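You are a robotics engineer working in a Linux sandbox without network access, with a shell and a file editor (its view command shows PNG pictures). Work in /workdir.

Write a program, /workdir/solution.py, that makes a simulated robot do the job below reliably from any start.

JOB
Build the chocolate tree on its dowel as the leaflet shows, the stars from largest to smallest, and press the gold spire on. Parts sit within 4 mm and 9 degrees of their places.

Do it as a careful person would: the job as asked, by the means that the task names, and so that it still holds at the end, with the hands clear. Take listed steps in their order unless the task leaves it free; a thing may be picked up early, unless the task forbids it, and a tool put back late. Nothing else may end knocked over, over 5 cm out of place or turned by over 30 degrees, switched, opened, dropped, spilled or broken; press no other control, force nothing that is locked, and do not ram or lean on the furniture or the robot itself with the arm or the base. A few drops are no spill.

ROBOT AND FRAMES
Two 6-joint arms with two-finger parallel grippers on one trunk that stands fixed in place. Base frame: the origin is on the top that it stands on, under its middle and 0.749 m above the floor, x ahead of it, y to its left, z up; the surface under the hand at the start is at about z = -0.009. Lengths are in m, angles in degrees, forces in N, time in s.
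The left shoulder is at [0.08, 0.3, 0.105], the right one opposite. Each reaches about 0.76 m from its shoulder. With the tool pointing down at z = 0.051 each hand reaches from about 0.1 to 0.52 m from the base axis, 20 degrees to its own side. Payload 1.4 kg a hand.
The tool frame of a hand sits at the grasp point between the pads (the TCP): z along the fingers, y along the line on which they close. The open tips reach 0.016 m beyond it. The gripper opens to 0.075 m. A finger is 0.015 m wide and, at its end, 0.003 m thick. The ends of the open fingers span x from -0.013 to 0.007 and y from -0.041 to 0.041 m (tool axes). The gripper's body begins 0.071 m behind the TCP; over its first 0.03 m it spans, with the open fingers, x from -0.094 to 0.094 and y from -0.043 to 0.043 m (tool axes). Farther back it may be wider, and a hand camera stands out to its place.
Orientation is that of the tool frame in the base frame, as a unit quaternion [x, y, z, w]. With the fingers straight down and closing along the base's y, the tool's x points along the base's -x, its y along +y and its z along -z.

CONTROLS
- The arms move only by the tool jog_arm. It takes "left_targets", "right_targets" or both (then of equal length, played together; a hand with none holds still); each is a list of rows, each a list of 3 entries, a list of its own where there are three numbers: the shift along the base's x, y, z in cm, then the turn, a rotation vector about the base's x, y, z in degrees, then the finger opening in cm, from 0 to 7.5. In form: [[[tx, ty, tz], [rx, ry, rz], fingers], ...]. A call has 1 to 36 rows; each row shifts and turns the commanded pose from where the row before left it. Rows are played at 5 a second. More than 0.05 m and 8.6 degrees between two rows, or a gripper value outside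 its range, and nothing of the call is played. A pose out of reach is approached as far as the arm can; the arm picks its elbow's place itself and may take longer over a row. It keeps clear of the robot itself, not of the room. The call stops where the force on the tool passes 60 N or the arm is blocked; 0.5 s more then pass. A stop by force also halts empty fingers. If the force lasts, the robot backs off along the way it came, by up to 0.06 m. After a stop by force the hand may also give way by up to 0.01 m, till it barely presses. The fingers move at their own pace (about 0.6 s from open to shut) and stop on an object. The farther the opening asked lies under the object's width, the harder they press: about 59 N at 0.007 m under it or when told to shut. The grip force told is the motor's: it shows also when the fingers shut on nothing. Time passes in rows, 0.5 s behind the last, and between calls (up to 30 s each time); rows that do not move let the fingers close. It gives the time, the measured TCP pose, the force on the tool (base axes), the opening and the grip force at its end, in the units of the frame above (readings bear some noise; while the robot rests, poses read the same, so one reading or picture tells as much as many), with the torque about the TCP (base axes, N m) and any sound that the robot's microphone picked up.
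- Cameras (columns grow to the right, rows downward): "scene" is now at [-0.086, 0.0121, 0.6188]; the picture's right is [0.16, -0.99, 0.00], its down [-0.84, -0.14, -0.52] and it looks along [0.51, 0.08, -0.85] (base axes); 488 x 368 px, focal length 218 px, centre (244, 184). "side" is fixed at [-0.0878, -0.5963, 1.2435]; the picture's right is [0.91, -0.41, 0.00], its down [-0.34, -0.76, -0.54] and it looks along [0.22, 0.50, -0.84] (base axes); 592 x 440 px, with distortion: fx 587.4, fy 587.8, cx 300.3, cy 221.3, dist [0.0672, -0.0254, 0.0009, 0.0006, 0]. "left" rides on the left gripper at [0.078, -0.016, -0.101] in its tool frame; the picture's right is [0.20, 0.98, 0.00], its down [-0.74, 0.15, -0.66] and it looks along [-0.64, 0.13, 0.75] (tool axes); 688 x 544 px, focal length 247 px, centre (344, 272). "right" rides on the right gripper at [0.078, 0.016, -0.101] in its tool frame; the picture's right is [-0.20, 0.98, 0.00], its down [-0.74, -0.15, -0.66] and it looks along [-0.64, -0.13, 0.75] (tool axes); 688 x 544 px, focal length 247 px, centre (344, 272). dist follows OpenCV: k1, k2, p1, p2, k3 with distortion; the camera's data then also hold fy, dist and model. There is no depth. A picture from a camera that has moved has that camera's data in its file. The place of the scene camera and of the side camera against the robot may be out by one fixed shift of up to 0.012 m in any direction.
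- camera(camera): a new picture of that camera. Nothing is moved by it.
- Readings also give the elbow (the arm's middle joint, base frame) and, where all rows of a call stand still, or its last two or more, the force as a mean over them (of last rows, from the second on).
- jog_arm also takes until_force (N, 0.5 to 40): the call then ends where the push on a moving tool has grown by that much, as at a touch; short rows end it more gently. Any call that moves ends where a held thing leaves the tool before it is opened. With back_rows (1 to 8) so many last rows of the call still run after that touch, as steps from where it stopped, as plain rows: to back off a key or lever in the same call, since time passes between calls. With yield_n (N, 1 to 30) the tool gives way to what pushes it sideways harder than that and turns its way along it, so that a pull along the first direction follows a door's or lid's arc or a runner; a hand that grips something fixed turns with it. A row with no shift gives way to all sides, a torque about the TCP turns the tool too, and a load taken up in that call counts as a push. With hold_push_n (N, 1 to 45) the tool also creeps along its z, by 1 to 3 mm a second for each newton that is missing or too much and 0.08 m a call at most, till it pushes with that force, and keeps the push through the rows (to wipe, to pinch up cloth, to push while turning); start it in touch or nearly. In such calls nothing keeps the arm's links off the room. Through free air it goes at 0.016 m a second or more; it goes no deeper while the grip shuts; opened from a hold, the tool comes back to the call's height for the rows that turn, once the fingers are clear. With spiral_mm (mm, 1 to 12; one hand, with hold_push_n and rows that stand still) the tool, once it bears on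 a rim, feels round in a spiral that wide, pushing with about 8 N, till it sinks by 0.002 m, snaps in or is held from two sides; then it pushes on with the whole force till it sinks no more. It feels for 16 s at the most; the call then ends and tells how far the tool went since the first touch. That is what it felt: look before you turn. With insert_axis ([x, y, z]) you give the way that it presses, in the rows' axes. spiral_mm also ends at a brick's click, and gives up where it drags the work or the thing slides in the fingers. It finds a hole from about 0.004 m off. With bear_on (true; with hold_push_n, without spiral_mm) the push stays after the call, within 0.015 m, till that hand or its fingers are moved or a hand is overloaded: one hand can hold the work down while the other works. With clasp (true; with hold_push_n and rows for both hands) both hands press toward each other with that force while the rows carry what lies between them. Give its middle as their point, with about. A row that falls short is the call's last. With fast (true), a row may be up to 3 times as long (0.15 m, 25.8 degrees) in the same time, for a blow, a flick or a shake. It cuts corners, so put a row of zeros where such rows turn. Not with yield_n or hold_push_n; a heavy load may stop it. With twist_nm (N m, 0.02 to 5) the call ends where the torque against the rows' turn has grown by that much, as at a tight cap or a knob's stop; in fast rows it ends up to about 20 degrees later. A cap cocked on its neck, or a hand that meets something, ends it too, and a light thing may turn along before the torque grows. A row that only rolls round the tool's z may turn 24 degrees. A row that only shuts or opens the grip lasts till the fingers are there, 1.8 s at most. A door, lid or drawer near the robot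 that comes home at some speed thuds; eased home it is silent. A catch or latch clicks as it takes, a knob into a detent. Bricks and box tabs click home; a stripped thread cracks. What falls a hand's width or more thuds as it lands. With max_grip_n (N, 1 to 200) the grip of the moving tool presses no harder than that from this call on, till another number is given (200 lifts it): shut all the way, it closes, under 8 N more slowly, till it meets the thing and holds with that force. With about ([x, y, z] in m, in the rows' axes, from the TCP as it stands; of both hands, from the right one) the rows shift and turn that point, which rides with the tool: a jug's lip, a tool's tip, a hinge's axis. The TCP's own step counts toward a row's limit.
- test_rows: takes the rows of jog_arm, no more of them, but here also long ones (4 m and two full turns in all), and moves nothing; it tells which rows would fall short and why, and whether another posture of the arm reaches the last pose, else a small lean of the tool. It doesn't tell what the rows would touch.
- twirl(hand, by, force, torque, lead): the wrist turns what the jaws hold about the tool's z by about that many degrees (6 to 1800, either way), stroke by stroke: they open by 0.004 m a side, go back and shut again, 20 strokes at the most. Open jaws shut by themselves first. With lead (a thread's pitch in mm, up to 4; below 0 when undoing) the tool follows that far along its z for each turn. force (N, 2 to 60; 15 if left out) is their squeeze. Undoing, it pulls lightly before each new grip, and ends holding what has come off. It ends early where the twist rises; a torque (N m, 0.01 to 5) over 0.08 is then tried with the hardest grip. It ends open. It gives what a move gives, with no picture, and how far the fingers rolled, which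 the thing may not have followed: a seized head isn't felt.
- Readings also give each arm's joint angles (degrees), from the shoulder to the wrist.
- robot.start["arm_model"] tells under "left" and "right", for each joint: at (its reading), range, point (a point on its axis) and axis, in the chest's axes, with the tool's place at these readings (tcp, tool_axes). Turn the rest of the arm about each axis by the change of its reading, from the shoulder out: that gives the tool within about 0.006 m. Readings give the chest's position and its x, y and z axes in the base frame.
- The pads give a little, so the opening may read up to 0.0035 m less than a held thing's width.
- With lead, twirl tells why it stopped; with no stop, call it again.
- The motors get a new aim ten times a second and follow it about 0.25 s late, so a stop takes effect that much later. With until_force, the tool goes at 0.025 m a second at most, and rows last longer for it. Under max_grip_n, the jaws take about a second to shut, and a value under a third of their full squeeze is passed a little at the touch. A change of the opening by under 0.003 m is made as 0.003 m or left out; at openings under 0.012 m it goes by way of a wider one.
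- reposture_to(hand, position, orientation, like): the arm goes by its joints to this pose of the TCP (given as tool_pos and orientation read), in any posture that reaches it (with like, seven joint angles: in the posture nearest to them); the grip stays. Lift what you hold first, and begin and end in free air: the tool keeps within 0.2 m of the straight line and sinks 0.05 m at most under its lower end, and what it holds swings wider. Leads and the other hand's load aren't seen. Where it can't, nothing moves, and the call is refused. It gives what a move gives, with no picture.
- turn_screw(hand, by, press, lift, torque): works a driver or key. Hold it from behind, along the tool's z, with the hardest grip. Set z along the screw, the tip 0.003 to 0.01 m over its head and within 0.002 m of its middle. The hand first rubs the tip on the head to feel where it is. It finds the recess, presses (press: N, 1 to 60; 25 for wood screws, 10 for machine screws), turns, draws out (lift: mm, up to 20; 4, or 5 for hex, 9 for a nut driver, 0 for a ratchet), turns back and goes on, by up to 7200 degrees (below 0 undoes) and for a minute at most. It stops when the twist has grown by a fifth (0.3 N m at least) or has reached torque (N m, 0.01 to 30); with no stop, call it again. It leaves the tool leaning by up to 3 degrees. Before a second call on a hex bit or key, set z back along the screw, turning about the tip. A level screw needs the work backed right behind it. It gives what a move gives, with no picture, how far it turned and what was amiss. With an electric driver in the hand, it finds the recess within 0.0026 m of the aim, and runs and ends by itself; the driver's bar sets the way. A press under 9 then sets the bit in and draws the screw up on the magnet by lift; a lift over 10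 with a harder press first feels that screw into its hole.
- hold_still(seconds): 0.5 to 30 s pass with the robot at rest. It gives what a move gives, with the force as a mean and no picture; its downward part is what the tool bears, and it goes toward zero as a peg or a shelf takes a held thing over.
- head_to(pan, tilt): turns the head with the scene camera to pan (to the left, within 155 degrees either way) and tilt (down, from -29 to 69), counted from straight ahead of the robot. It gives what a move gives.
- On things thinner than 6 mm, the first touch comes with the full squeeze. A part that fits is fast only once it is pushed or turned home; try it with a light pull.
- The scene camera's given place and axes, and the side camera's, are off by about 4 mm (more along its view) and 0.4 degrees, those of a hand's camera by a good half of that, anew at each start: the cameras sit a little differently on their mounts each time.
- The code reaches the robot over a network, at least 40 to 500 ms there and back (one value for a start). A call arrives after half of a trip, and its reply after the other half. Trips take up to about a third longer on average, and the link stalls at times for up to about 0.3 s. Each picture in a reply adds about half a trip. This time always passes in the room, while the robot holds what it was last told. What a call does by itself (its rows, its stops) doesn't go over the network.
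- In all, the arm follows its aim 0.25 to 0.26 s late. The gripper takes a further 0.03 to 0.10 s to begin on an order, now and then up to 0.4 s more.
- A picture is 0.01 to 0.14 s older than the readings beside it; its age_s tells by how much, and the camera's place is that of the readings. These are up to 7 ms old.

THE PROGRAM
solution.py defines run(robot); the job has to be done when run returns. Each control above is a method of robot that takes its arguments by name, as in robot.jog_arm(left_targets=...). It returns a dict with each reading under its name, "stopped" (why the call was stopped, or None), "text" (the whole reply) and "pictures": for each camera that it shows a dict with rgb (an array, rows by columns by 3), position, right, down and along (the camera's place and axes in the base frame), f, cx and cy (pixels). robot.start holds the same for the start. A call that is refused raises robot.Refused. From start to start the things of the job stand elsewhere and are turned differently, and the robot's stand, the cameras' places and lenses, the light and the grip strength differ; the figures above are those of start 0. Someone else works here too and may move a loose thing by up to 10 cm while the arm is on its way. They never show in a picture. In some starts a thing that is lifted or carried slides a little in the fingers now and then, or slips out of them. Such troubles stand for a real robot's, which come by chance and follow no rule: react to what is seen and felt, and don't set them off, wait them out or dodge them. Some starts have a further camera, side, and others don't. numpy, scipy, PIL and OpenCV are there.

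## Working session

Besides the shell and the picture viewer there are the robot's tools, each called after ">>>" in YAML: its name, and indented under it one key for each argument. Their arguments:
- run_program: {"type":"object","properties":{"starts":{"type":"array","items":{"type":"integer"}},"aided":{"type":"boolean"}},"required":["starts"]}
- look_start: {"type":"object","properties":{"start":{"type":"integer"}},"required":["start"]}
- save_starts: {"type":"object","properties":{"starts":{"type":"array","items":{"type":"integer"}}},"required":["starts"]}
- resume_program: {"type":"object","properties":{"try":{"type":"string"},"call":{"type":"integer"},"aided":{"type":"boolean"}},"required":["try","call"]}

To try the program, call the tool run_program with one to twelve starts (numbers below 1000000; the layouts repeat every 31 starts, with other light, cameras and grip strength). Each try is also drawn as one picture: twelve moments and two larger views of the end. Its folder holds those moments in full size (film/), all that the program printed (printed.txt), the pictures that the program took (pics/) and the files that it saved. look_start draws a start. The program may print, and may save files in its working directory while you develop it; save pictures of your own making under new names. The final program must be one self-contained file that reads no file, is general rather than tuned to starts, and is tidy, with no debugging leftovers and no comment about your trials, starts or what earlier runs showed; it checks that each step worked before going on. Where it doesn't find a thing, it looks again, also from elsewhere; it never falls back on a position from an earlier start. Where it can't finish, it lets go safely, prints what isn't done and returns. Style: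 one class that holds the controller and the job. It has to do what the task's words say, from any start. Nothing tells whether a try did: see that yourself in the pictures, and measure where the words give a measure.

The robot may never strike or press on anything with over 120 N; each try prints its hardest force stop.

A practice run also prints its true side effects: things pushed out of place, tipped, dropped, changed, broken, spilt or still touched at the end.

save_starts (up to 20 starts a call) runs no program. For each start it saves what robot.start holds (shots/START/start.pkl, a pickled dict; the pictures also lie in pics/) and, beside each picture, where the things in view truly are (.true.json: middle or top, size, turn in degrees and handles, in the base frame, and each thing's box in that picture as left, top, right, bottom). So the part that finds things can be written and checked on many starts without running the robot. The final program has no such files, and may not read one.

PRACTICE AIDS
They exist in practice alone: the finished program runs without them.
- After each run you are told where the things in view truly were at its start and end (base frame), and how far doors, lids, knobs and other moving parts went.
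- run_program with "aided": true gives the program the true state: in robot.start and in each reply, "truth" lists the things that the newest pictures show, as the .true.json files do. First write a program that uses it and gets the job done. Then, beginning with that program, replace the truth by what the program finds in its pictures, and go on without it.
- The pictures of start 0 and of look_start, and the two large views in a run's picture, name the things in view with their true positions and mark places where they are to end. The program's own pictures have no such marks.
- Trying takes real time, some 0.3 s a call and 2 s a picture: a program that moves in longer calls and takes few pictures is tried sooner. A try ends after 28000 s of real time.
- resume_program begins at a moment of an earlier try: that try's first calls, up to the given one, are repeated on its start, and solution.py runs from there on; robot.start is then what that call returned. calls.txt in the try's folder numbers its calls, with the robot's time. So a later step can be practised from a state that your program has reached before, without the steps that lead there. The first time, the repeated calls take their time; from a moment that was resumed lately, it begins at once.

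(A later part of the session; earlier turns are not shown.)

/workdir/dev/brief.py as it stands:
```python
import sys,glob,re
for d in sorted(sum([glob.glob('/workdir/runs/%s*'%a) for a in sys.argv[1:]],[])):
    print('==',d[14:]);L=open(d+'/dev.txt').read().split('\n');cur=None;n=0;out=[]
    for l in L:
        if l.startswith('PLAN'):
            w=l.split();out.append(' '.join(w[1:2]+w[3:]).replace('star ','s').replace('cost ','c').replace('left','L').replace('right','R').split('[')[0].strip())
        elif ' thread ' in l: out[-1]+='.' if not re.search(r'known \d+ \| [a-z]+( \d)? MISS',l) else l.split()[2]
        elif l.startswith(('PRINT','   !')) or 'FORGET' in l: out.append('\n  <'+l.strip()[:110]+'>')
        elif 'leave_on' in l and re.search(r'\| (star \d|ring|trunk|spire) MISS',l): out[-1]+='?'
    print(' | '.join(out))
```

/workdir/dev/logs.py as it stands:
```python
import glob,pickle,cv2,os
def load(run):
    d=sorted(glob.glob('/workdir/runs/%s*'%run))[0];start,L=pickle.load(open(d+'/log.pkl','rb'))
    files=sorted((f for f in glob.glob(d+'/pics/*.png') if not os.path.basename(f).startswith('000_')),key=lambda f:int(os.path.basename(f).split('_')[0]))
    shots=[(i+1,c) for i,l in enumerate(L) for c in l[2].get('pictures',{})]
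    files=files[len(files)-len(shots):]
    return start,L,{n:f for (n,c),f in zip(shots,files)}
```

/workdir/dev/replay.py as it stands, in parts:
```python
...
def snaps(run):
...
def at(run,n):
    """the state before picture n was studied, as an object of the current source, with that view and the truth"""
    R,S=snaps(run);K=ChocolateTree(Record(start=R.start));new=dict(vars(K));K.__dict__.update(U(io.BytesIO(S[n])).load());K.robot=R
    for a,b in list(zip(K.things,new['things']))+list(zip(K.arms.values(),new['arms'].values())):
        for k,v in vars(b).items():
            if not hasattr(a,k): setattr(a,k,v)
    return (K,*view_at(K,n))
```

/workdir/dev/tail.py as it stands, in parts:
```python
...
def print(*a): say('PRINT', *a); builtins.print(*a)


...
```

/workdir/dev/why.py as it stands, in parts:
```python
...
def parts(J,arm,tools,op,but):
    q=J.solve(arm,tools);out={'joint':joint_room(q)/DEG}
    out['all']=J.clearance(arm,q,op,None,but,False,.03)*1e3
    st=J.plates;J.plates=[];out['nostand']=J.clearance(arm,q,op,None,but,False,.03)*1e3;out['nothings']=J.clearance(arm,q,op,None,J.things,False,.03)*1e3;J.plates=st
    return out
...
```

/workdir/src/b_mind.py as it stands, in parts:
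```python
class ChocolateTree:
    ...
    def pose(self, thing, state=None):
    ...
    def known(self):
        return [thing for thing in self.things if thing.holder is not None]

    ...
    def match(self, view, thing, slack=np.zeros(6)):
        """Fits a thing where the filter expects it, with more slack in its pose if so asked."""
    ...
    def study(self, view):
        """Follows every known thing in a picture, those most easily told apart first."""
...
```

>>> run_program:
  starts: [9,10,16,18,19,20,21,22,23,24,25,26]
  aided: true

```text
start 9: the program ran to its end; ended at 1196 s after 824 calls; force stops 0; side effects: none; picture: runs/031_start9/film.png
truly, at the start (base frame, m): marble tree foot middle [0.299, 0.092, 0.098], turned -179.0 degrees; chocolate trunk middle [0.359, 0.489, 0.007], turned 98.0 degrees; chocolate star middle [0.535, -0.162, 0.0], turned 145.0 degrees; white chocolate ring middle [0.495, 0.126, 0.001], turned 122.0 degrees; chocolate star middle [0.25, 0.284, 0.0], turned -5.0 degrees; white chocolate ring middle [0.276, -0.178, 0.001], turned -75.0 degrees; chocolate star middle [0.44, 0.292, 0.0], turned 172.0 degrees; white chocolate ring middle [0.331, -0.184, 0.001], turned 131.0 degrees; chocolate star middle [0.416, -0.327, 0.0], turned 173.0 degrees; white chocolate ring middle [0.271, -0.053, 0.001], turned 141.0 degrees; chocolate star middle [0.514, 0.431, 0.0], turned 113.0 degrees; white chocolate ring middle [0.482, 0.054, 0.001], turned 73.0 degrees; chocolate star middle [0.144, -0.171, 0.0], turned -145.0 degrees; gold spire middle [0.548, -0.022, 0.008], turned -180.0 degrees; chocolate tree leaflet middle [0.676, 0.233, 0.127], turned -93.0 degrees
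truly, at the end (base frame, m): marble tree foot middle [0.299, 0.092, 0.098], turned -179.0 degrees; chocolate trunk middle [0.298, 0.092, 0.031], turned 35.0 degrees; chocolate star middle [0.298, 0.092, 0.05], turned -151.0 degrees; white chocolate ring middle [0.299, 0.092, 0.115], turned 112.0 degrees; chocolate star middle [0.299, 0.091, 0.076], turned 59.0 degrees; white chocolate ring middle [0.299, 0.091, 0.167], turned -49.0 degrees; chocolate star middle [0.298, 0.092, 0.102], turned 89.0 degrees; white chocolate ring middle [0.299, 0.091, 0.141], turned 136.0 degrees; chocolate star middle [0.299, 0.091, 0.128], turned -121.0 degrees; white chocolate ring middle [0.298, 0.092, 0.063], turned 146.0 degrees; chocolate star middle [0.299, 0.092, 0.154], turned 29.0 degrees; white chocolate ring middle [0.298, 0.091, 0.089], turned 103.0 degrees; chocolate star middle [0.299, 0.091, 0.18], turned -62.0 degrees; gold spire middle [0.299, 0.092, 0.221], turned -107.0 degrees
Trouble: the ring isn't where it was.
stack 13 snapped True calls 824 pics 187 clock 1196.1 cpu 63

start 10: the program ran to its end; ended at 1199 s after 863 calls; force stops 0; side effects: none; picture: runs/031_start10/film.png
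truly, at the start (base frame, m): marble tree foot middle [0.331, -0.218, 0.094], turned -97.0 degrees; chocolate trunk middle [0.42, 0.149, 0.004], turned -50.0 degrees; chocolate star middle [0.229, -0.629, -0.003], turned 15.0 degrees; white chocolate ring middle [0.144, -0.009, -0.002], turned 158.0 degrees; chocolate star middle [0.136, -0.125, -0.003], turned 146.0 degrees; white chocolate ring middle [0.35, -0.348, -0.002], turned 3.0 degrees; chocolate star middle [0.279, 0.145, -0.003], turned -87.0 degrees; white chocolate ring middle [0.274, -0.442, -0.002], turned -172.0 degrees; chocolate star middle [0.366, -0.431, -0.003], turned -18.0 degrees; white chocolate ring middle [0.484, -0.263, -0.002], turned -126.0 degrees; chocolate star middle [0.378, -0.061, -0.003], turned -152.0 degrees; white chocolate ring middle [0.531, 0.077, -0.002], turned 1.0 degrees; chocolate star middle [0.116, -0.436, -0.003], turned -90.0 degrees; gold spire middle [0.564, -0.343, 0.005], turned 105.0 degrees; chocolate tree leaflet middle [0.678, 0.019, 0.124], turned -96.0 degrees
truly, at the end (base frame, m): marble tree foot middle [0.331, -0.217, 0.094], turned -97.0 degrees; chocolate trunk middle [0.33, -0.218, 0.028], turned -75.0 degrees; chocolate star middle [0.33, -0.217, 0.047], turned 130.0 degrees; white chocolate ring middle [0.33, -0.217, 0.138], turned 103.0 degrees; chocolate star middle [0.331, -0.217, 0.073], turned -136.0 degrees; white chocolate ring middle [0.33, -0.218, 0.06], turned 27.0 degrees; chocolate star middle [0.331, -0.217, 0.099], turned -107.0 degrees; white chocolate ring middle [0.331, -0.217, 0.112], turned -122.0 degrees; chocolate star middle [0.33, -0.218, 0.125], turned 43.0 degrees; white chocolate ring middle [0.331, -0.218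, 0.086], turned -140.0 degrees; chocolate star middle [0.33, -0.217, 0.151], turned -107.0 degrees; white chocolate ring middle [0.331, -0.217, 0.164], turned -7.0 degrees; chocolate star middle [0.33, -0.217, 0.177], turned 42.0 degrees; gold spire middle [0.331, -0.217, 0.218], turned 112.0 degrees
Trouble: the right arm was stopped: a pose was out of reach.
stack 13 snapped True calls 863 pics 169 clock 1198.8 cpu 63

start 16: the program ran to its end; ended at 1019 s after 883 calls; force stops 0; side effects: none; picture: runs/031_start16/film.png
truly, at the start (base frame, m): marble tree foot middle [0.346, 0.091, 0.1], turned -81.0 degrees; chocolate trunk middle [0.224, 0.153, 0.01], turned 87.0 degrees; chocolate star middle [0.621, -0.132, 0.003], turned -111.0 degrees; white chocolate ring middle [0.265, 0.224, 0.004], turned 87.0 degrees; chocolate star middle [0.296, 0.379, 0.003], turned 35.0 degrees; white chocolate ring middle [0.448, -0.082, 0.004], turned 107.0 degrees; chocolate star middle [0.445, 0.291, 0.003], turned 94.0 degrees; white chocolate ring middle [0.296, -0.194, 0.004], turned 142.0 degrees; chocolate star middle [0.559, 0.034, 0.003], turned -51.0 degrees; white chocolate ring middle [0.365, -0.243, 0.004], turned 132.0 degrees; chocolate star middle [0.495, 0.422, 0.003], turned 114.0 degrees; white chocolate ring middle [0.373, -0.058, 0.004], turned -124.0 degrees; chocolate star middle [0.197, 0.057, 0.003], turned -111.0 degrees; gold spire middle [0.409, -0.148, 0.01], turned 120.0 degrees; chocolate tree leaflet middle [0.653, 0.313, 0.129], turned -93.0 degrees
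truly, at the end (base frame, m): marble tree foot middle [0.346, 0.091, 0.1], turned -81.0 degrees; chocolate trunk middle [0.345, 0.091, 0.034], turned 89.0 degrees; chocolate star middle [0.345, 0.091, 0.053], turned -100.0 degrees; white chocolate ring middle [0.345, 0.091, 0.091], turned 62.0 degrees; chocolate star middle [0.346, 0.091, 0.079], turned -70.0 degrees; white chocolate ring middle [0.345, 0.091, 0.117], turned 82.0 degrees; chocolate star middle [0.345, 0.091, 0.104], turned 80.0 degrees; white chocolate ring middle [0.345, 0.091, 0.143], turned -179.0 degrees; chocolate star middle [0.345, 0.091, 0.13], turned -10.0 degrees; white chocolate ring middle [0.345, 0.091, 0.169], turned -175.0 degrees; chocolate star middle [0.345, 0.091, 0.156], turned 79.0 degrees; white chocolate ring middle [0.345, 0.091, 0.066], turned -102.0 degrees; chocolate star middle [0.345, 0.091, 0.182], turned -70.0 degrees; gold spire middle [0.346, 0.091, 0.223], turned -131.0 degrees; chocolate tree leaflet middle [0.653, 0.313, 0.129], turned -93.0 degrees
Trouble: the star 1 drooped in the fingers.
stack 13 snapped True calls 883 pics 168 clock 1019.0 cpu 54

start 18: the program ran to its end; ended at 1003 s after 811 calls; force stops 0; side effects: none; picture: runs/031_start18/film.png
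truly, at the start (base frame, m): marble tree foot middle [0.351, 0.098, 0.099], turned -97.0 degrees; chocolate trunk middle [0.19, 0.039, 0.008], turned 79.0 degrees; chocolate star middle [0.405, -0.234, 0.001], turned 95.0 degrees; white chocolate ring middle [0.364, 0.522, 0.002], turned -156.0 degrees; chocolate star middle [0.371, 0.259, 0.001], turned 101.0 degrees; white chocolate ring middle [0.269, 0.251, 0.002], turned 4.0 degrees; chocolate star middle [0.221, 0.397, 0.001], turned -14.0 degrees; white chocolate ring middle [0.163, -0.163, 0.002], turned 49.0 degrees; chocolate star middle [0.336, -0.061, 0.001], turned -2.0 degrees; white chocolate ring middle [0.518, -0.253, 0.002], turned 92.0 degrees; chocolate star middle [0.462, 0.444, 0.001], turned -66.0 degrees; white chocolate ring middle [0.497, 0.109, 0.002], turned -110.0 degrees; chocolate star middle [0.272, -0.192, 0.001], turned 52.0 degrees; gold spire middle [0.587, 0.011, 0.009], turned -139.0 degrees; chocolate tree leaflet middle [0.686, 0.328, 0.128], turned -91.0 degrees
truly, at the end (base frame, m): marble tree foot middle [0.351, 0.098, 0.099], turned -97.0 degrees; chocolate trunk middle [0.351, 0.098, 0.032], turned 54.0 degrees; chocolate star middle [0.352, 0.099, 0.051], turned 139.0 degrees; white chocolate ring middle [0.351, 0.098, 0.168], turned 129.0 degrees; chocolate star middle [0.351, 0.099, 0.077], turned 48.0 degrees; white chocolate ring middle [0.351, 0.098, 0.09], turned 0.0 degrees; chocolate star middle [0.351, 0.098, 0.103], turned -102.0 degrees; white chocolate ring middle [0.352, 0.098, 0.116], turned 108.0 degrees; chocolate star middle [0.351, 0.099, 0.129], turned -12.0 degrees; white chocolate ring middle [0.351, 0.099, 0.142], turned 142.0 degrees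; chocolate star middle [0.352, 0.098, 0.155], turned -102.0 degrees; white chocolate ring middle [0.351, 0.098, 0.064], turned -117.0 degrees; chocolate star middle [0.351, 0.098, 0.181], turned 47.0 degrees; gold spire middle [0.351, 0.098, 0.222], turned -120.0 degrees
Trouble: the star 1 isn't where it was.
stack 13 snapped True calls 811 pics 160 clock 1003.4 cpu 55

start 19: the program ran to its end; ended at 1440 s after 792 calls; force stops 0; side effects: none; picture: runs/031_start19/film.png
truly, at the start (base frame, m): marble tree foot middle [0.368, -0.041, 0.103], turned -96.0 degrees; chocolate trunk middle [0.29, 0.157, 0.013], turned 138.0 degrees; chocolate star middle [0.487, -0.3, 0.006], turned 138.0 degrees; white chocolate ring middle [0.509, 0.042, 0.007], turned -80.0 degrees; chocolate star middle [0.257, 0.373, 0.006], turned -58.0 degrees; white chocolate ring middle [0.2, -0.158, 0.007], turned 13.0 degrees; chocolate star middle [0.467, 0.383, 0.006], turned -81.0 degrees; white chocolate ring middle [0.293, -0.433, 0.007], turned -151.0 degrees; chocolate star middle [0.498, -0.126, 0.006], turned -100.0 degrees; white chocolate ring middle [0.2, -0.098, 0.007], turned 157.0 degrees; chocolate star middle [0.195, 0.173, 0.006], turned -25.0 degrees; white chocolate ring middle [0.461, 0.215, 0.007], turned 76.0 degrees; chocolate star middle [0.286, -0.346, 0.006], turned -55.0 degrees; gold spire middle [0.244, 0.017, 0.013], turned -28.0 degrees; chocolate tree leaflet middle [0.682, 0.185, 0.132], turned -99.0 degrees
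truly, at the end (base frame, m): marble tree foot middle [0.368, -0.041, 0.103], turned -96.0 degrees; chocolate trunk middle [0.368, -0.04, 0.037], turned 147.0 degrees; chocolate star middle [0.487, -0.3, 0.006], turned 138.0 degrees; white chocolate ring middle [0.509, 0.042, 0.007], turned -80.0 degrees; chocolate star middle [0.257, 0.373, 0.006], turned -58.0 degrees; white chocolate ring middle [0.2, -0.158, 0.007], turned 13.0 degrees; chocolate star middle [0.467, 0.383, 0.006], turned -81.0 degrees; white chocolate ring middle [0.293, -0.433, 0.007], turned -151.0 degrees; chocolate star middle [0.498, -0.126, 0.006], turned -100.0 degrees; white chocolate ring middle [0.2, -0.098, 0.007], turned 157.0 degrees; chocolate star middle [0.195, 0.173, 0.006], turned -25.0 degrees; white chocolate ring middle [0.461, 0.215, 0.007], turned 76.0 degrees; chocolate star middle [0.286, -0.346, 0.006], turned -55.0 degrees; gold spire middle [0.244, 0.017, 0.013], turned -28.0 degrees
Trouble: the star 1 can't be found.
Trouble: the star 1 can't be found.
Trouble: the star 1 can't be found.
Trouble: the star 1 can't be found.
Trouble: the star 1 can't be found.
Trouble: the star 1 can't be found.
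Trouble: the star 1 can't be found.
Trouble: the star 1 can't be found.
Trouble: the star 1 can't be found.
Trouble: the star 1 can't be found.
Trouble: the star 1 can't be found.
Trouble: the star 1 can't be found.
Not done: these parts aren't on the tree: star 1, ring, star 2, ring, star 3, ring, star 4, ring, star 5, ring, star 6, spire
stack 1 snapped False calls 792 pics 208 clock 1439.6 cpu 188

start 20: the program ran to its end; ended at 1239 s after 793 calls; force stops 0; side effects: none; picture: runs/031_start20/film.png
truly, at the start (base frame, m): marble tree foot middle [0.285, -0.012, 0.101], turned -93.0 degrees; chocolate trunk middle [0.104, 0.122, 0.011], turned -107.0 degrees; chocolate star middle [0.436, -0.348, 0.004], turned -41.0 degrees; white chocolate ring middle [0.466, 0.299, 0.005], turned 166.0 degrees; chocolate star middle [0.329, 0.148, 0.004], turned -91.0 degrees; white chocolate ring middle [0.144, -0.232, 0.005], turned -98.0 degrees; chocolate star middle [0.222, 0.372, 0.004], turned -45.0 degrees; white chocolate ring middle [0.421, -0.114, 0.005], turned 72.0 degrees; chocolate star middle [0.27, -0.195, 0.004], turned -94.0 degrees; white chocolate ring middle [0.156, -0.067, 0.005], turned 155.0 degrees; chocolate star middle [0.208, 0.226, 0.004], turned -84.0 degrees; white chocolate ring middle [0.457, 0.085, 0.005], turned -34.0 degrees; chocolate star middle [0.297, -0.458, 0.004], turned -85.0 degrees; gold spire middle [0.433, -0.002, 0.011], turned 65.0 degrees; chocolate tree leaflet middle [0.604, 0.242, 0.13], turned -90.0 degrees
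truly, at the end (base frame, m): marble tree foot middle [0.285, -0.011, 0.101], turned -93.0 degrees; chocolate trunk middle [0.285, -0.011, 0.035], turned -162.0 degrees; chocolate star middle [0.285, -0.011, 0.054], turned 21.0 degrees; white chocolate ring middle [0.285, -0.011, 0.171], turned 92.0 degrees; chocolate star middle [0.285, -0.011, 0.08], turned -129.0 degrees; white chocolate ring middle [0.285, -0.011, 0.145], turned -39.0 degrees; chocolate star middle [0.285, -0.011, 0.106], turned -99.0 degrees; white chocolate ring middle [0.285, -0.011, 0.093], turned 103.0 degrees; chocolate star middle [0.285, -0.011, 0.132], turned -9.0 degrees; white chocolate ring middle [0.286, -0.011, 0.067], turned 167.0 degrees; chocolate star middle [0.285, -0.011, 0.158], turned -97.0 degrees; white chocolate ring middle [0.285, -0.011, 0.119], turned -78.0 degrees; chocolate star middle [0.285, -0.011, 0.184], turned -7.0 degrees; gold spire middle [0.285, -0.011, 0.224], turned 139.0 degrees; chocolate tree leaflet middle [0.604, 0.242, 0.13], turned -90.0 degrees
Trouble: the star 2 isn't where it was.
stack 13 snapped True calls 793 pics 166 clock 1238.7 cpu 56

start 21: the program ran to its end; ended at 1290 s after 825 calls; force stops 0; side effects: none; picture: runs/031_start21/film.png
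truly, at the start (base frame, m): marble tree foot middle [0.169, 0.067, 0.098], turned -14.0 degrees; chocolate trunk middle [0.215, 0.217, 0.008], turned -115.0 degrees; chocolate star middle [0.326, -0.419, 0.001], turned 37.0 degrees; white chocolate ring middle [0.429, 0.234, 0.002], turned -8.0 degrees; chocolate star middle [0.345, 0.037, 0.001], turned -30.0 degrees; white chocolate ring middle [0.244, -0.216, 0.002], turned 34.0 degrees; chocolate star middle [0.293, 0.4, 0.001], turned 67.0 degrees; white chocolate ring middle [0.463, -0.19, 0.002], turned -57.0 degrees; chocolate star middle [0.372, -0.143, 0.001], turned -94.0 degrees; white chocolate ring middle [0.253, -0.278, 0.002], turned 121.0 degrees; chocolate star middle [0.433, 0.437, 0.001], turned 113.0 degrees; white chocolate ring middle [0.518, 0.089, 0.002], turned -93.0 degrees; chocolate star middle [0.123, -0.14, 0.001], turned -89.0 degrees; gold spire middle [0.587, -0.008, 0.008], turned -159.0 degrees; chocolate tree leaflet middle [0.669, 0.258, 0.127], turned -94.0 degrees
truly, at the end (base frame, m): marble tree foot middle [0.168, 0.065, 0.098], turned -14.0 degrees; chocolate trunk middle [0.168, 0.065, 0.032], turned -109.0 degrees; chocolate star middle [0.168, 0.065, 0.051], turned 161.0 degrees; white chocolate ring middle [0.169, 0.065, 0.089], turned -69.0 degrees; chocolate star middle [0.169, 0.065, 0.076], turned 11.0 degrees; white chocolate ring middle [0.169, 0.066, 0.064], turned 41.0 degrees; chocolate star middle [0.168, 0.065, 0.102], turned 40.0 degrees; white chocolate ring middle [0.168, 0.065, 0.167], turned 13.0 degrees; chocolate star middle [0.168, 0.066, 0.128], turned -109.0 degrees; white chocolate ring middle [0.168, 0.065, 0.141], turned 126.0 degrees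; chocolate star middle [0.168, 0.066, 0.154], turned 40.0 degrees; white chocolate ring middle [0.168, 0.066, 0.115], turned -153.0 degrees; chocolate star middle [0.168, 0.066, 0.18], turned -110.0 degrees; gold spire middle [0.168, 0.065, 0.221], turned -122.0 degrees
Trouble: the right arm was stopped: a pose was out of reach.
Trouble: the left arm was stopped: a pose was out of reach.
stack 13 snapped True calls 825 pics 156 clock 1289.4 cpu 54

start 22: the program ran to its end; ended at 1020 s after 804 calls; force stops 0; side effects: none; picture: runs/031_start22/film.png
truly, at the start (base frame, m): marble tree foot middle [0.382, 0.022, 0.095], turned -174.0 degrees; chocolate trunk middle [0.252, 0.269, 0.005], turned -28.0 degrees; chocolate star middle [0.512, -0.312, -0.002], turned -172.0 degrees; white chocolate ring middle [0.28, 0.162, -0.001], turned -9.0 degrees; chocolate star middle [0.385, 0.205, -0.002], turned 72.0 degrees; white chocolate ring middle [0.273, -0.19, -0.001], turned 112.0 degrees; chocolate star middle [0.288, 0.39, -0.002], turned 157.0 degrees; white chocolate ring middle [0.346, -0.269, -0.001], turned 16.0 degrees; chocolate star middle [0.431, -0.189, -0.002], turned 174.0 degrees; white chocolate ring middle [0.108, -0.109, -0.001], turned 145.0 degrees; chocolate star middle [0.079, 0.157, -0.002], turned -82.0 degrees; white chocolate ring middle [0.478, 0.318, -0.001], turned 86.0 degrees; chocolate star middle [0.396, -0.413, -0.002], turned 55.0 degrees; gold spire middle [0.159, 0.047, 0.006], turned -143.0 degrees; chocolate tree leaflet middle [0.611, 0.385, 0.125], turned -86.0 degrees
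truly, at the end (base frame, m): marble tree foot middle [0.383, 0.024, 0.095], turned -174.0 degrees; chocolate trunk middle [0.384, 0.025, 0.029], turned -53.0 degrees; chocolate star middle [0.383, 0.025, 0.048], turned -99.0 degrees; white chocolate ring middle [0.384, 0.025, 0.061], turned -44.0 degrees; chocolate star middle [0.383, 0.025, 0.074], turned 50.0 degrees; white chocolate ring middle [0.383, 0.025, 0.087], turned 147.0 degrees; chocolate star middle [0.383, 0.024, 0.1], turned 21.0 degrees; white chocolate ring middle [0.383, 0.025, 0.113], turned 66.0 degrees; chocolate star middle [0.383, 0.025, 0.126], turned 171.0 degrees; white chocolate ring middle [0.383, 0.024, 0.138], turned -135.0 degrees; chocolate star middle [0.383, 0.024, 0.151], turned -158.0 degrees; white chocolate ring middle [0.383, 0.024, 0.164], turned 47.0 degrees; chocolate star middle [0.383, 0.024, 0.177], turned 112.0 degrees; gold spire middle [0.383, 0.024, 0.219], turned -129.0 degrees; chocolate tree leaflet middle [0.611, 0.385, 0.125], turned -86.0 degrees
stack 13 snapped True calls 804 pics 165 clock 1019.9 cpu 58

start 23: the program ran to its end; ended at 1049 s after 854 calls; force stops 0; side effects: none; picture: runs/031_start23/film.png
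truly, at the start (base frame, m): marble tree foot middle [0.361, -0.008, 0.099], turned -96.0 degrees; chocolate trunk middle [0.074, 0.137, 0.009], turned -76.0 degrees; chocolate star middle [0.369, -0.247, 0.002], turned 29.0 degrees; white chocolate ring middle [0.363, 0.474, 0.003], turned 74.0 degrees; chocolate star middle [0.306, 0.311, 0.002], turned 20.0 degrees; white chocolate ring middle [0.25, 0.143, 0.003], turned -118.0 degrees; chocolate star middle [0.177, 0.486, 0.002], turned -81.0 degrees; white chocolate ring middle [0.108, -0.014, 0.003], turned 10.0 degrees; chocolate star middle [0.549, 0.065, 0.002], turned 156.0 degrees; white chocolate ring middle [0.215, -0.115, 0.003], turned 108.0 degrees; chocolate star middle [0.368, 0.562, 0.002], turned 115.0 degrees; white chocolate ring middle [0.213, 0.02, 0.003], turned 176.0 degrees; chocolate star middle [0.112, -0.173, 0.002], turned 66.0 degrees; gold spire middle [0.348, 0.201, 0.009], turned 4.0 degrees; chocolate tree leaflet middle [0.56, 0.356, 0.129], turned -89.0 degrees
truly, at the end (base frame, m): marble tree foot middle [0.361, -0.008, 0.099], turned -96.0 degrees; chocolate star middle [0.361, -0.008, 0.052], turned 39.0 degrees; white chocolate ring middle [0.361, -0.008, 0.169], turned -6.0 degrees; chocolate star middle [0.362, -0.008, 0.078], turned -51.0 degrees; white chocolate ring middle [0.361, -0.008, 0.117], turned -153.0 degrees; chocolate star middle [0.362, -0.008, 0.104], turned -141.0 degrees; white chocolate ring middle [0.361, -0.008, 0.143], turned 121.0 degrees; chocolate star middle [0.361, -0.008, 0.13], turned 129.0 degrees; white chocolate ring middle [0.361, -0.007, 0.091], turned 135.0 degrees; chocolate star middle [0.361, -0.008, 0.156], turned 39.0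 degrees; white chocolate ring middle [0.361, -0.008, 0.065], turned 157.0 degrees; chocolate star middle [0.361, -0.007, 0.182], turned -170.0 degrees; gold spire middle [0.361, -0.008, 0.222], turned -144.0 degrees; chocolate tree leaflet middle [0.56, 0.356, 0.129], turned -89.0 degrees
Trouble: the left arm was stopped: a pose was out of reach.
stack 13 snapped True calls 854 pics 175 clock 1048.9 cpu 61

start 24: the program ran to its end; ended at 1059 s after 777 calls; force stops 0; side effects: none; picture: runs/031_start24/film.png
truly, at the start (base frame, m): marble tree foot middle [0.32, 0.053, 0.099], turned -82.0 degrees; chocolate trunk middle [0.183, 0.275, 0.009], turned -8.0 degrees; chocolate star middle [0.323, -0.21, 0.002], turned 166.0 degrees; white chocolate ring middle [0.488, 0.292, 0.003], turned -177.0 degrees; chocolate star middle [0.309, 0.288, 0.002], turned 74.0 degrees; white chocolate ring middle [0.395, -0.083, 0.003], turned 32.0 degrees; chocolate star middle [0.361, 0.517, 0.002], turned -148.0 degrees; white chocolate ring middle [0.339, -0.089, 0.003], turned 64.0 degrees; chocolate star middle [0.137, 0.039, 0.002], turned -61.0 degrees; white chocolate ring middle [0.332, -0.323, 0.003], turned 2.0 degrees; chocolate star middle [0.469, 0.122, 0.002], turned 102.0 degrees; white chocolate ring middle [0.437, 0.039, 0.003], turned 178.0 degrees; chocolate star middle [0.52, -0.215, 0.002], turned 79.0 degrees; gold spire middle [0.43, 0.275, 0.01], turned -114.0 degrees; chocolate tree leaflet middle [0.63, 0.332, 0.129], turned -88.0 degrees
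truly, at the end (base frame, m): marble tree foot middle [0.321, 0.053, 0.099], turned -82.0 degrees; chocolate trunk middle [0.321, 0.053, 0.033], turned -78.0 degrees; chocolate star middle [0.32, 0.053, 0.052], turned 169.0 degrees; white chocolate ring middle [0.32, 0.053, 0.143], turned 128.0 degrees; chocolate star middle [0.32, 0.054, 0.078], turned 80.0 degrees; white chocolate ring middle [0.321, 0.054, 0.117], turned 52.0 degrees; chocolate star middle [0.321, 0.053, 0.104], turned 110.0 degrees; white chocolate ring middle [0.32, 0.053, 0.091], turned 85.0 degrees; chocolate star middle [0.32, 0.053, 0.13], turned -100.0 degrees; white chocolate ring middle [0.321, 0.054, 0.169], turned 52.0 degrees; chocolate star middle [0.32, 0.053, 0.156], turned 110.0 degrees; white chocolate ring middle [0.321, 0.054, 0.065], turned 124.0 degrees; chocolate star middle [0.32, 0.053, 0.182], turned 140.0 degrees; gold spire middle [0.321, 0.053, 0.223], turned 129.0 degrees; chocolate tree leaflet middle [0.63, 0.332, 0.129], turned -88.0 degrees
stack 13 snapped True calls 777 pics 153 clock 1059.1 cpu 53

start 25: the program ran to its end; ended at 978 s after 780 calls; force stops 0; side effects: none; picture: runs/031_start25/film.png
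truly, at the start (base frame, m): marble tree foot middle [0.331, -0.082, 0.102], turned 78.0 degrees; chocolate trunk middle [0.233, 0.063, 0.012], turned 178.0 degrees; chocolate star middle [0.111, -0.478, 0.005], turned 31.0 degrees; white chocolate ring middle [0.498, -0.161, 0.006], turned -99.0 degrees; chocolate star middle [0.453, 0.082, 0.005], turned 86.0 degrees; white chocolate ring middle [0.317, -0.257, 0.006], turned -61.0 degrees; chocolate star middle [0.224, 0.323, 0.005], turned -45.0 degrees; white chocolate ring middle [0.499, -0.107, 0.006], turned -50.0 degrees; chocolate star middle [0.426, -0.337, 0.005], turned 114.0 degrees; white chocolate ring middle [0.318, -0.458, 0.006], turned 5.0 degrees; chocolate star middle [0.458, 0.205, 0.005], turned 168.0 degrees; white chocolate ring middle [0.548, -0.258, 0.006], turned -80.0 degrees; chocolate star middle [0.106, -0.077, 0.005], turned -173.0 degrees; gold spire middle [0.244, -0.242, 0.012], turned 159.0 degrees; chocolate tree leaflet middle [0.642, 0.089, 0.131], turned -90.0 degrees
truly, at the end (base frame, m): marble tree foot middle [0.331, -0.081, 0.102], turned 78.0 degrees; chocolate trunk middle [0.331, -0.081, 0.036], turned 153.0 degrees; chocolate star middle [0.331, -0.081, 0.055], turned -167.0 degrees; white chocolate ring middle [0.33, -0.081, 0.12], turned -74.0 degrees; chocolate star middle [0.331, -0.082, 0.081], turned 42.0 degrees; white chocolate ring middle [0.331, -0.081, 0.094], turned -24.0 degrees; chocolate star middle [0.331, -0.081, 0.107], turned -107.0 degrees; white chocolate ring middle [0.331, -0.081, 0.068], turned -70.0 degrees; chocolate star middle [0.331, -0.081, 0.133], turned 163.0 degrees; white chocolate ring middle [0.331, -0.081, 0.171],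 turned 54.0 degrees; chocolate star middle [0.331, -0.081, 0.158], turned 134.0 degrees; white chocolate ring middle [0.331, -0.082, 0.146], turned -25.0 degrees; chocolate star middle [0.331, -0.081, 0.184], turned -77.0 degrees; gold spire middle [0.331, -0.081, 0.225], turned -152.0 degrees
Trouble: the ring isn't where it was.
stack 13 snapped True calls 780 pics 161 clock 978.3 cpu 53

start 26: the program ran to its end; ended at 1334 s after 750 calls; force stops 0; side effects: none; picture: runs/031_start26/film.png
truly, at the start (base frame, m): marble tree foot middle [0.194, -0.079, 0.095], turned 92.0 degrees; chocolate trunk middle [0.282, 0.067, 0.005], turned -42.0 degrees; chocolate star middle [0.442, -0.389, -0.002], turned -177.0 degrees; white chocolate ring middle [0.336, 0.178, -0.001], turned -129.0 degrees; chocolate star middle [0.554, -0.173, -0.002], turned -79.0 degrees; white chocolate ring middle [0.381, -0.069, -0.001], turned 100.0 degrees; chocolate star middle [0.248, 0.327, -0.002], turned -157.0 degrees; white chocolate ring middle [0.656, -0.167, -0.001], turned 165.0 degrees; chocolate star middle [0.379, -0.178, -0.002], turned -162.0 degrees; white chocolate ring middle [0.317, -0.367, -0.001], turned 155.0 degrees; chocolate star middle [0.416, 0.274, -0.002], turned -4.0 degrees; white chocolate ring middle [0.526, 0.179, -0.001], turned -133.0 degrees; chocolate star middle [0.21, -0.351, -0.002], turned 102.0 degrees; gold spire middle [0.328, -0.291, 0.005], turned -9.0 degrees; chocolate tree leaflet middle [0.671, 0.211, 0.125], turned -88.0 degrees
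truly, at the end (base frame, m): marble tree foot middle [0.191, -0.077, 0.095], turned 92.0 degrees; chocolate trunk middle [0.191, -0.077, 0.029], turned -59.0 degrees; chocolate star middle [0.191, -0.076, 0.048], turned -119.0 degrees; white chocolate ring middle [0.191, -0.077, 0.087], turned 177.0 degrees; chocolate star middle [0.191, -0.077, 0.074], turned -90.0 degrees; chocolate star middle [0.191, -0.076, 0.1], turned 61.0 degrees; white chocolate ring middle [0.191, -0.077, 0.165], turned -150.0 degrees; chocolate star middle [0.191, -0.076, 0.126], turned -149.0 degrees; white chocolate ring middle [0.191, -0.077, 0.113], turned -128.0 degrees; chocolate star middle [0.191, -0.076, 0.152], turned -120.0 degrees; white chocolate ring middle [0.191, -0.077, 0.139], turned 173.0 degrees; chocolate star middle [0.191, -0.077, 0.178], turned -89.0 degrees; gold spire middle [0.191, -0.077, 0.218], turned 98.0 degrees
stack 13 snapped True calls 750 pics 148 clock 1333.7 cpu 52
```

```bash
cd /workdir; ls runs/031_start19; python dev/brief.py 031_start{9,10,16,21,23} | cut -c1-700; grep -h "tight" runs/031*/dev.txt | awk '{printf "%s/%s/%s ", $3,$4,$5}'; cat > /tmp/a.py <<'E'
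import sys;sys.path.insert(0,'/workdir/dev')
from replay import *
run='031_start19';R,S=snaps(run);ns=[n for n in sorted(S) if n and 'scene' not in R.L[n-1][2]['pictures']]
for n in ns[:45]:
    K,v,tr=at(run,n);K.study(v);p=K.parts[3]
    f=v.fits.get(id(p))
    if p.holder is None: continue
    m=K.match(v,p)
    if m: print(n,v.arm.name,K.pose(p)[:3,3],'q %.2f'%m.quality,bool(f),p.misses,p.sightings,len(K.known()))
E
python /tmp/a.py
```

```text
calls.txt
dev.txt
film
film.png
log.pkl
pics
printed.txt
snap.pkl
solution.py
== 031_start10
49 trunk R h45 a50 c2.5... | 102 s1 R h285 a40 c0.2....... | 174 ring R h0 a50 c0.7.......? | 
  <FORGET 240 ring> | 248 s2 L h236 a50 c0.6... | 303 ring R h30 a40 c0.2... | 349 s3 R h64 a40 c0.2..... | 402 ring R h330 a35 c0.0... | 449 s4 R h312 a35 c0.1....... | 523 ring R h75 a35 c0.0... | 570 s5 R h358 a35 c0.3..... | 628 ring R h30 a45 c0.2.l. | 678 s6 R h360 a30 c2.4 | 
  <PRINT Trouble: the right arm was stopped: a pose was out of reach.> | 684 s6 R h240 a30 c2.4..... | 735 spire R h-75 a30 c5.1 relay | 767 spire L h40 a-5 c0.2....... | 
  <! 858 None ['heard: snap']>
== 031_start16
50 trunk R h45 a50 c2.6... | 106 s1 R h39 a35 c0.1 | 
  <PRINT Trouble: the star 1 drooped in the fingers.> | 139 s1 R h39 a35 c0.0..... | 215 ring R h30 a50 c0.6..... | 265 s2 L h65 a35 c0.3....... | 337 ring R h75 a40 c0.3....... | 408 s3 L h364 a35 c0.1..... | 464 ring L h345 a35 c0.1... | 517 s4 R h39 a40 c0.1..... | 585 ring L h285 a35 c0.0... | 637 s5 L h384 a35 c0.1....... | 701 ring R h0 a45 c0.3....... | 768 s6 L h279 a35 c0.1... | 819 spire R h-59 a-5 c0.3... | 
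  <! 878 None ['heard: snap']>
== 031_start21
50 trunk L h285 a50 c3.1 | 
  <FORGET 68 star 6>... | 101 s1 R h307 a35 c0.1..... | 165 ring L h285 a50 c0.6..... | 223 s2 R h60 a35 c0.2.. | 279 ring L h0 a40 c0.1..... | 334 s3 L h337 a35 c0.3..... | 392 ring L h0 a35 c0.0... | 435 s4 L h297 a35 c0.1... | 490 ring L h285 a45 c0.2... | 543 s5 L h23 a35 c0.0..... | 599 ring R h0 a35 c0.1.. | 632 s6 R h361 a35 c1.5 | 
  <PRINT Trouble: the right arm was stopped: a pose was out of reach.> | 638 s6 L h361 a25 c1.8 | 
  <PRINT Trouble: the left arm was stopped: a pose was out of reach.> | 657 s6 R h121 a35 c2.2..... | 716 spire R h21 a45 c3.1 relay | 750 spire R h40 a0 c0.1..... | 
  <! 820 None ['heard: snap']>
== 031_start23
64 trunk L h225 a50 c4.1 | 
  <PRINT Trouble: the left arm was stopped: a pose was out of reach.> | 78 trunk R h105 a45 c3.9....... | 138 s1 L h299 a35 c0.0....... | 212 ring R h60 a50 c0.6..... | 269 s2 L h51 a35 c0.4.r. | 326 ring L h285 a40 c0.2... | 371 s3 L h369 a30 c0.3..... | 428 ring R h75 a35 c0.0..... | 483 s4 R h66 a45 c0.3..... | 545 ring L h195 a40 c0.5... | 592 s5 L h26 a35 c0.0..... | 651 ring L h30 a35 c0.0..... | 702 s6 L h216 a35 c0.3...r. | 755 spire L h3 a25 c3.1 relay | 785 spire R h80 a-5 c0.1..... | 
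  <! 849 None ['heard: snap']>
== 031_start9
51 trunk L h30 a50 c2.5... | 94 s1 R h355 a35 c0.0....... | 159 ring L h315 a50 c0.6... | 196 s2 L h266 a10 c3.4 relay | 225 s2 L h260 a35 c0.1..... | 279 ring R h30 a40 c0.1... | 322 s3 L h383 a35 c0.1............... | 427 ring L h330 a35 c0.0... | 478 s4 R h383 a40 c0.2..... | 535 ring L h285 a35 c0.0 | 
  <FORGET 541 ring> | 
  <PRINT Trouble: the ring isn't where it was.> | 543 ring L h315 a35 c0.0..... | 601 s5 L h384 a35 c0.1..... | 649 ring L h285 a35 c0.0..... | 689 s6 L h245 a35 c0.1..... | 739 spire R h1 a35 c3.1 relay | 761 spire R h39 a-5 c0.1... | 
  <! 819 None ['heard: snap']>
68.6/24.8/6 60.6/24.4/6 52.6/24.6/6 45.5/24.4/6 38.6/24.9/6 31.8/25.0/6 68.2/21.6/6 67.0/27.2/6 60.2/21.4/6 52.3/21.5/6 45.4/22.0/6 38.4/22.2/6 31.4/22.3/6 68.0/22.9/6 60.2/23.0/6 52.1/23.0/6 45.4/22.8/6 38.4/23.5/6 31.6/24.1/6 68.2/26.9/6 60.5/27.3/6 52.4/27.8/6 45.5/22.1/6 38.5/22.5/6 31.7/22.0/6 67.8/21.2/6 59.9/21.6/6 52.1/21.6/6 45.4/22.2/6 38.4/22.2/6 31.4/22.0/6 67.9/22.7/6 60.1/22.6/6 52.1/22.6/6 44.9/22.3/6 38.4/22.3/6 31.5/22.1/6 68.5/25.1/6 60.6/25.5/6 52.6/25.8/6 45.7/26.4/6 38.7/26.5/6 31.8/26.0/6 68.6/22.5/6 60.7/23.0/6 52.8/22.9/6 45.6/22.8/6 38.9/22.8/6 31.7/24.1/6 68.2/26.9/6 60.2/25.8/6 52.2/26.8/6 45.4/26.9/6 38.4/26.9/6 31.4/27.2/6 68.6/22.6/6 60.5/22.7/6 52.8/23.3/6 45.8/23.8/6 38.8/23.3/6 31.8/23.2/6 66.9/9.2/2 60.3/8.8/2 60.2/8.6/2 51.5/9.2/2 44.4/10.5/1 38.5/7.4/1 31.1/9.4/1 27 left [ 0.476 -0.291 -0.001] q 0.70 True 0 2 12
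33 right [ 0.478 -0.292  0.001] q 0.37 False 0 2 13
37 right [ 0.48  -0.295  0.   ] q 0.62 True 0 3 13
40 right [ 0.481 -0.296 -0.001] q 0.62 True 0 4 14
43 right [ 0.481 -0.297 -0.001] q 0.62 True 0 5 14
49 right [ 0.481 -0.297  0.   ] q 0.75 True 0 6 14
79 right [ 0.482 -0.298  0.001] q 0.49 False 0 6 14
84 left [ 0.482 -0.298  0.001] q 0.66 True 0 7 14
121 left [ 0.482 -0.298  0.   ] q 0.63 True 0 8 14
129 left [ 0.482 -0.298  0.   ] q 0.63 True 0 9 14
134 left [ 0.482 -0.298  0.   ] q 0.64 True 0 10 14
139 left [ 0.482 -0.298  0.   ] q 0.66 True 0 11 14
148 right [ 0.484 -0.291  0.   ] q 0.79 True 0 12 14
153 left [ 0.483 -0.292  0.001] q 0.63 True 0 13 14
164 right [ 0.479 -0.298  0.001] q 0.64 True 0 14 14
169 left [ 0.481 -0.298  0.001] q 0.70 True 0 15 14
181 right [ 0.481 -0.298  0.001] q 0.59 True 0 16 14
184 right [ 0.481 -0.298  0.001] q 0.52 False 0 16 14
193 right [ 0.481 -0.298  0.001] q 0.34 False 1 16 14
```

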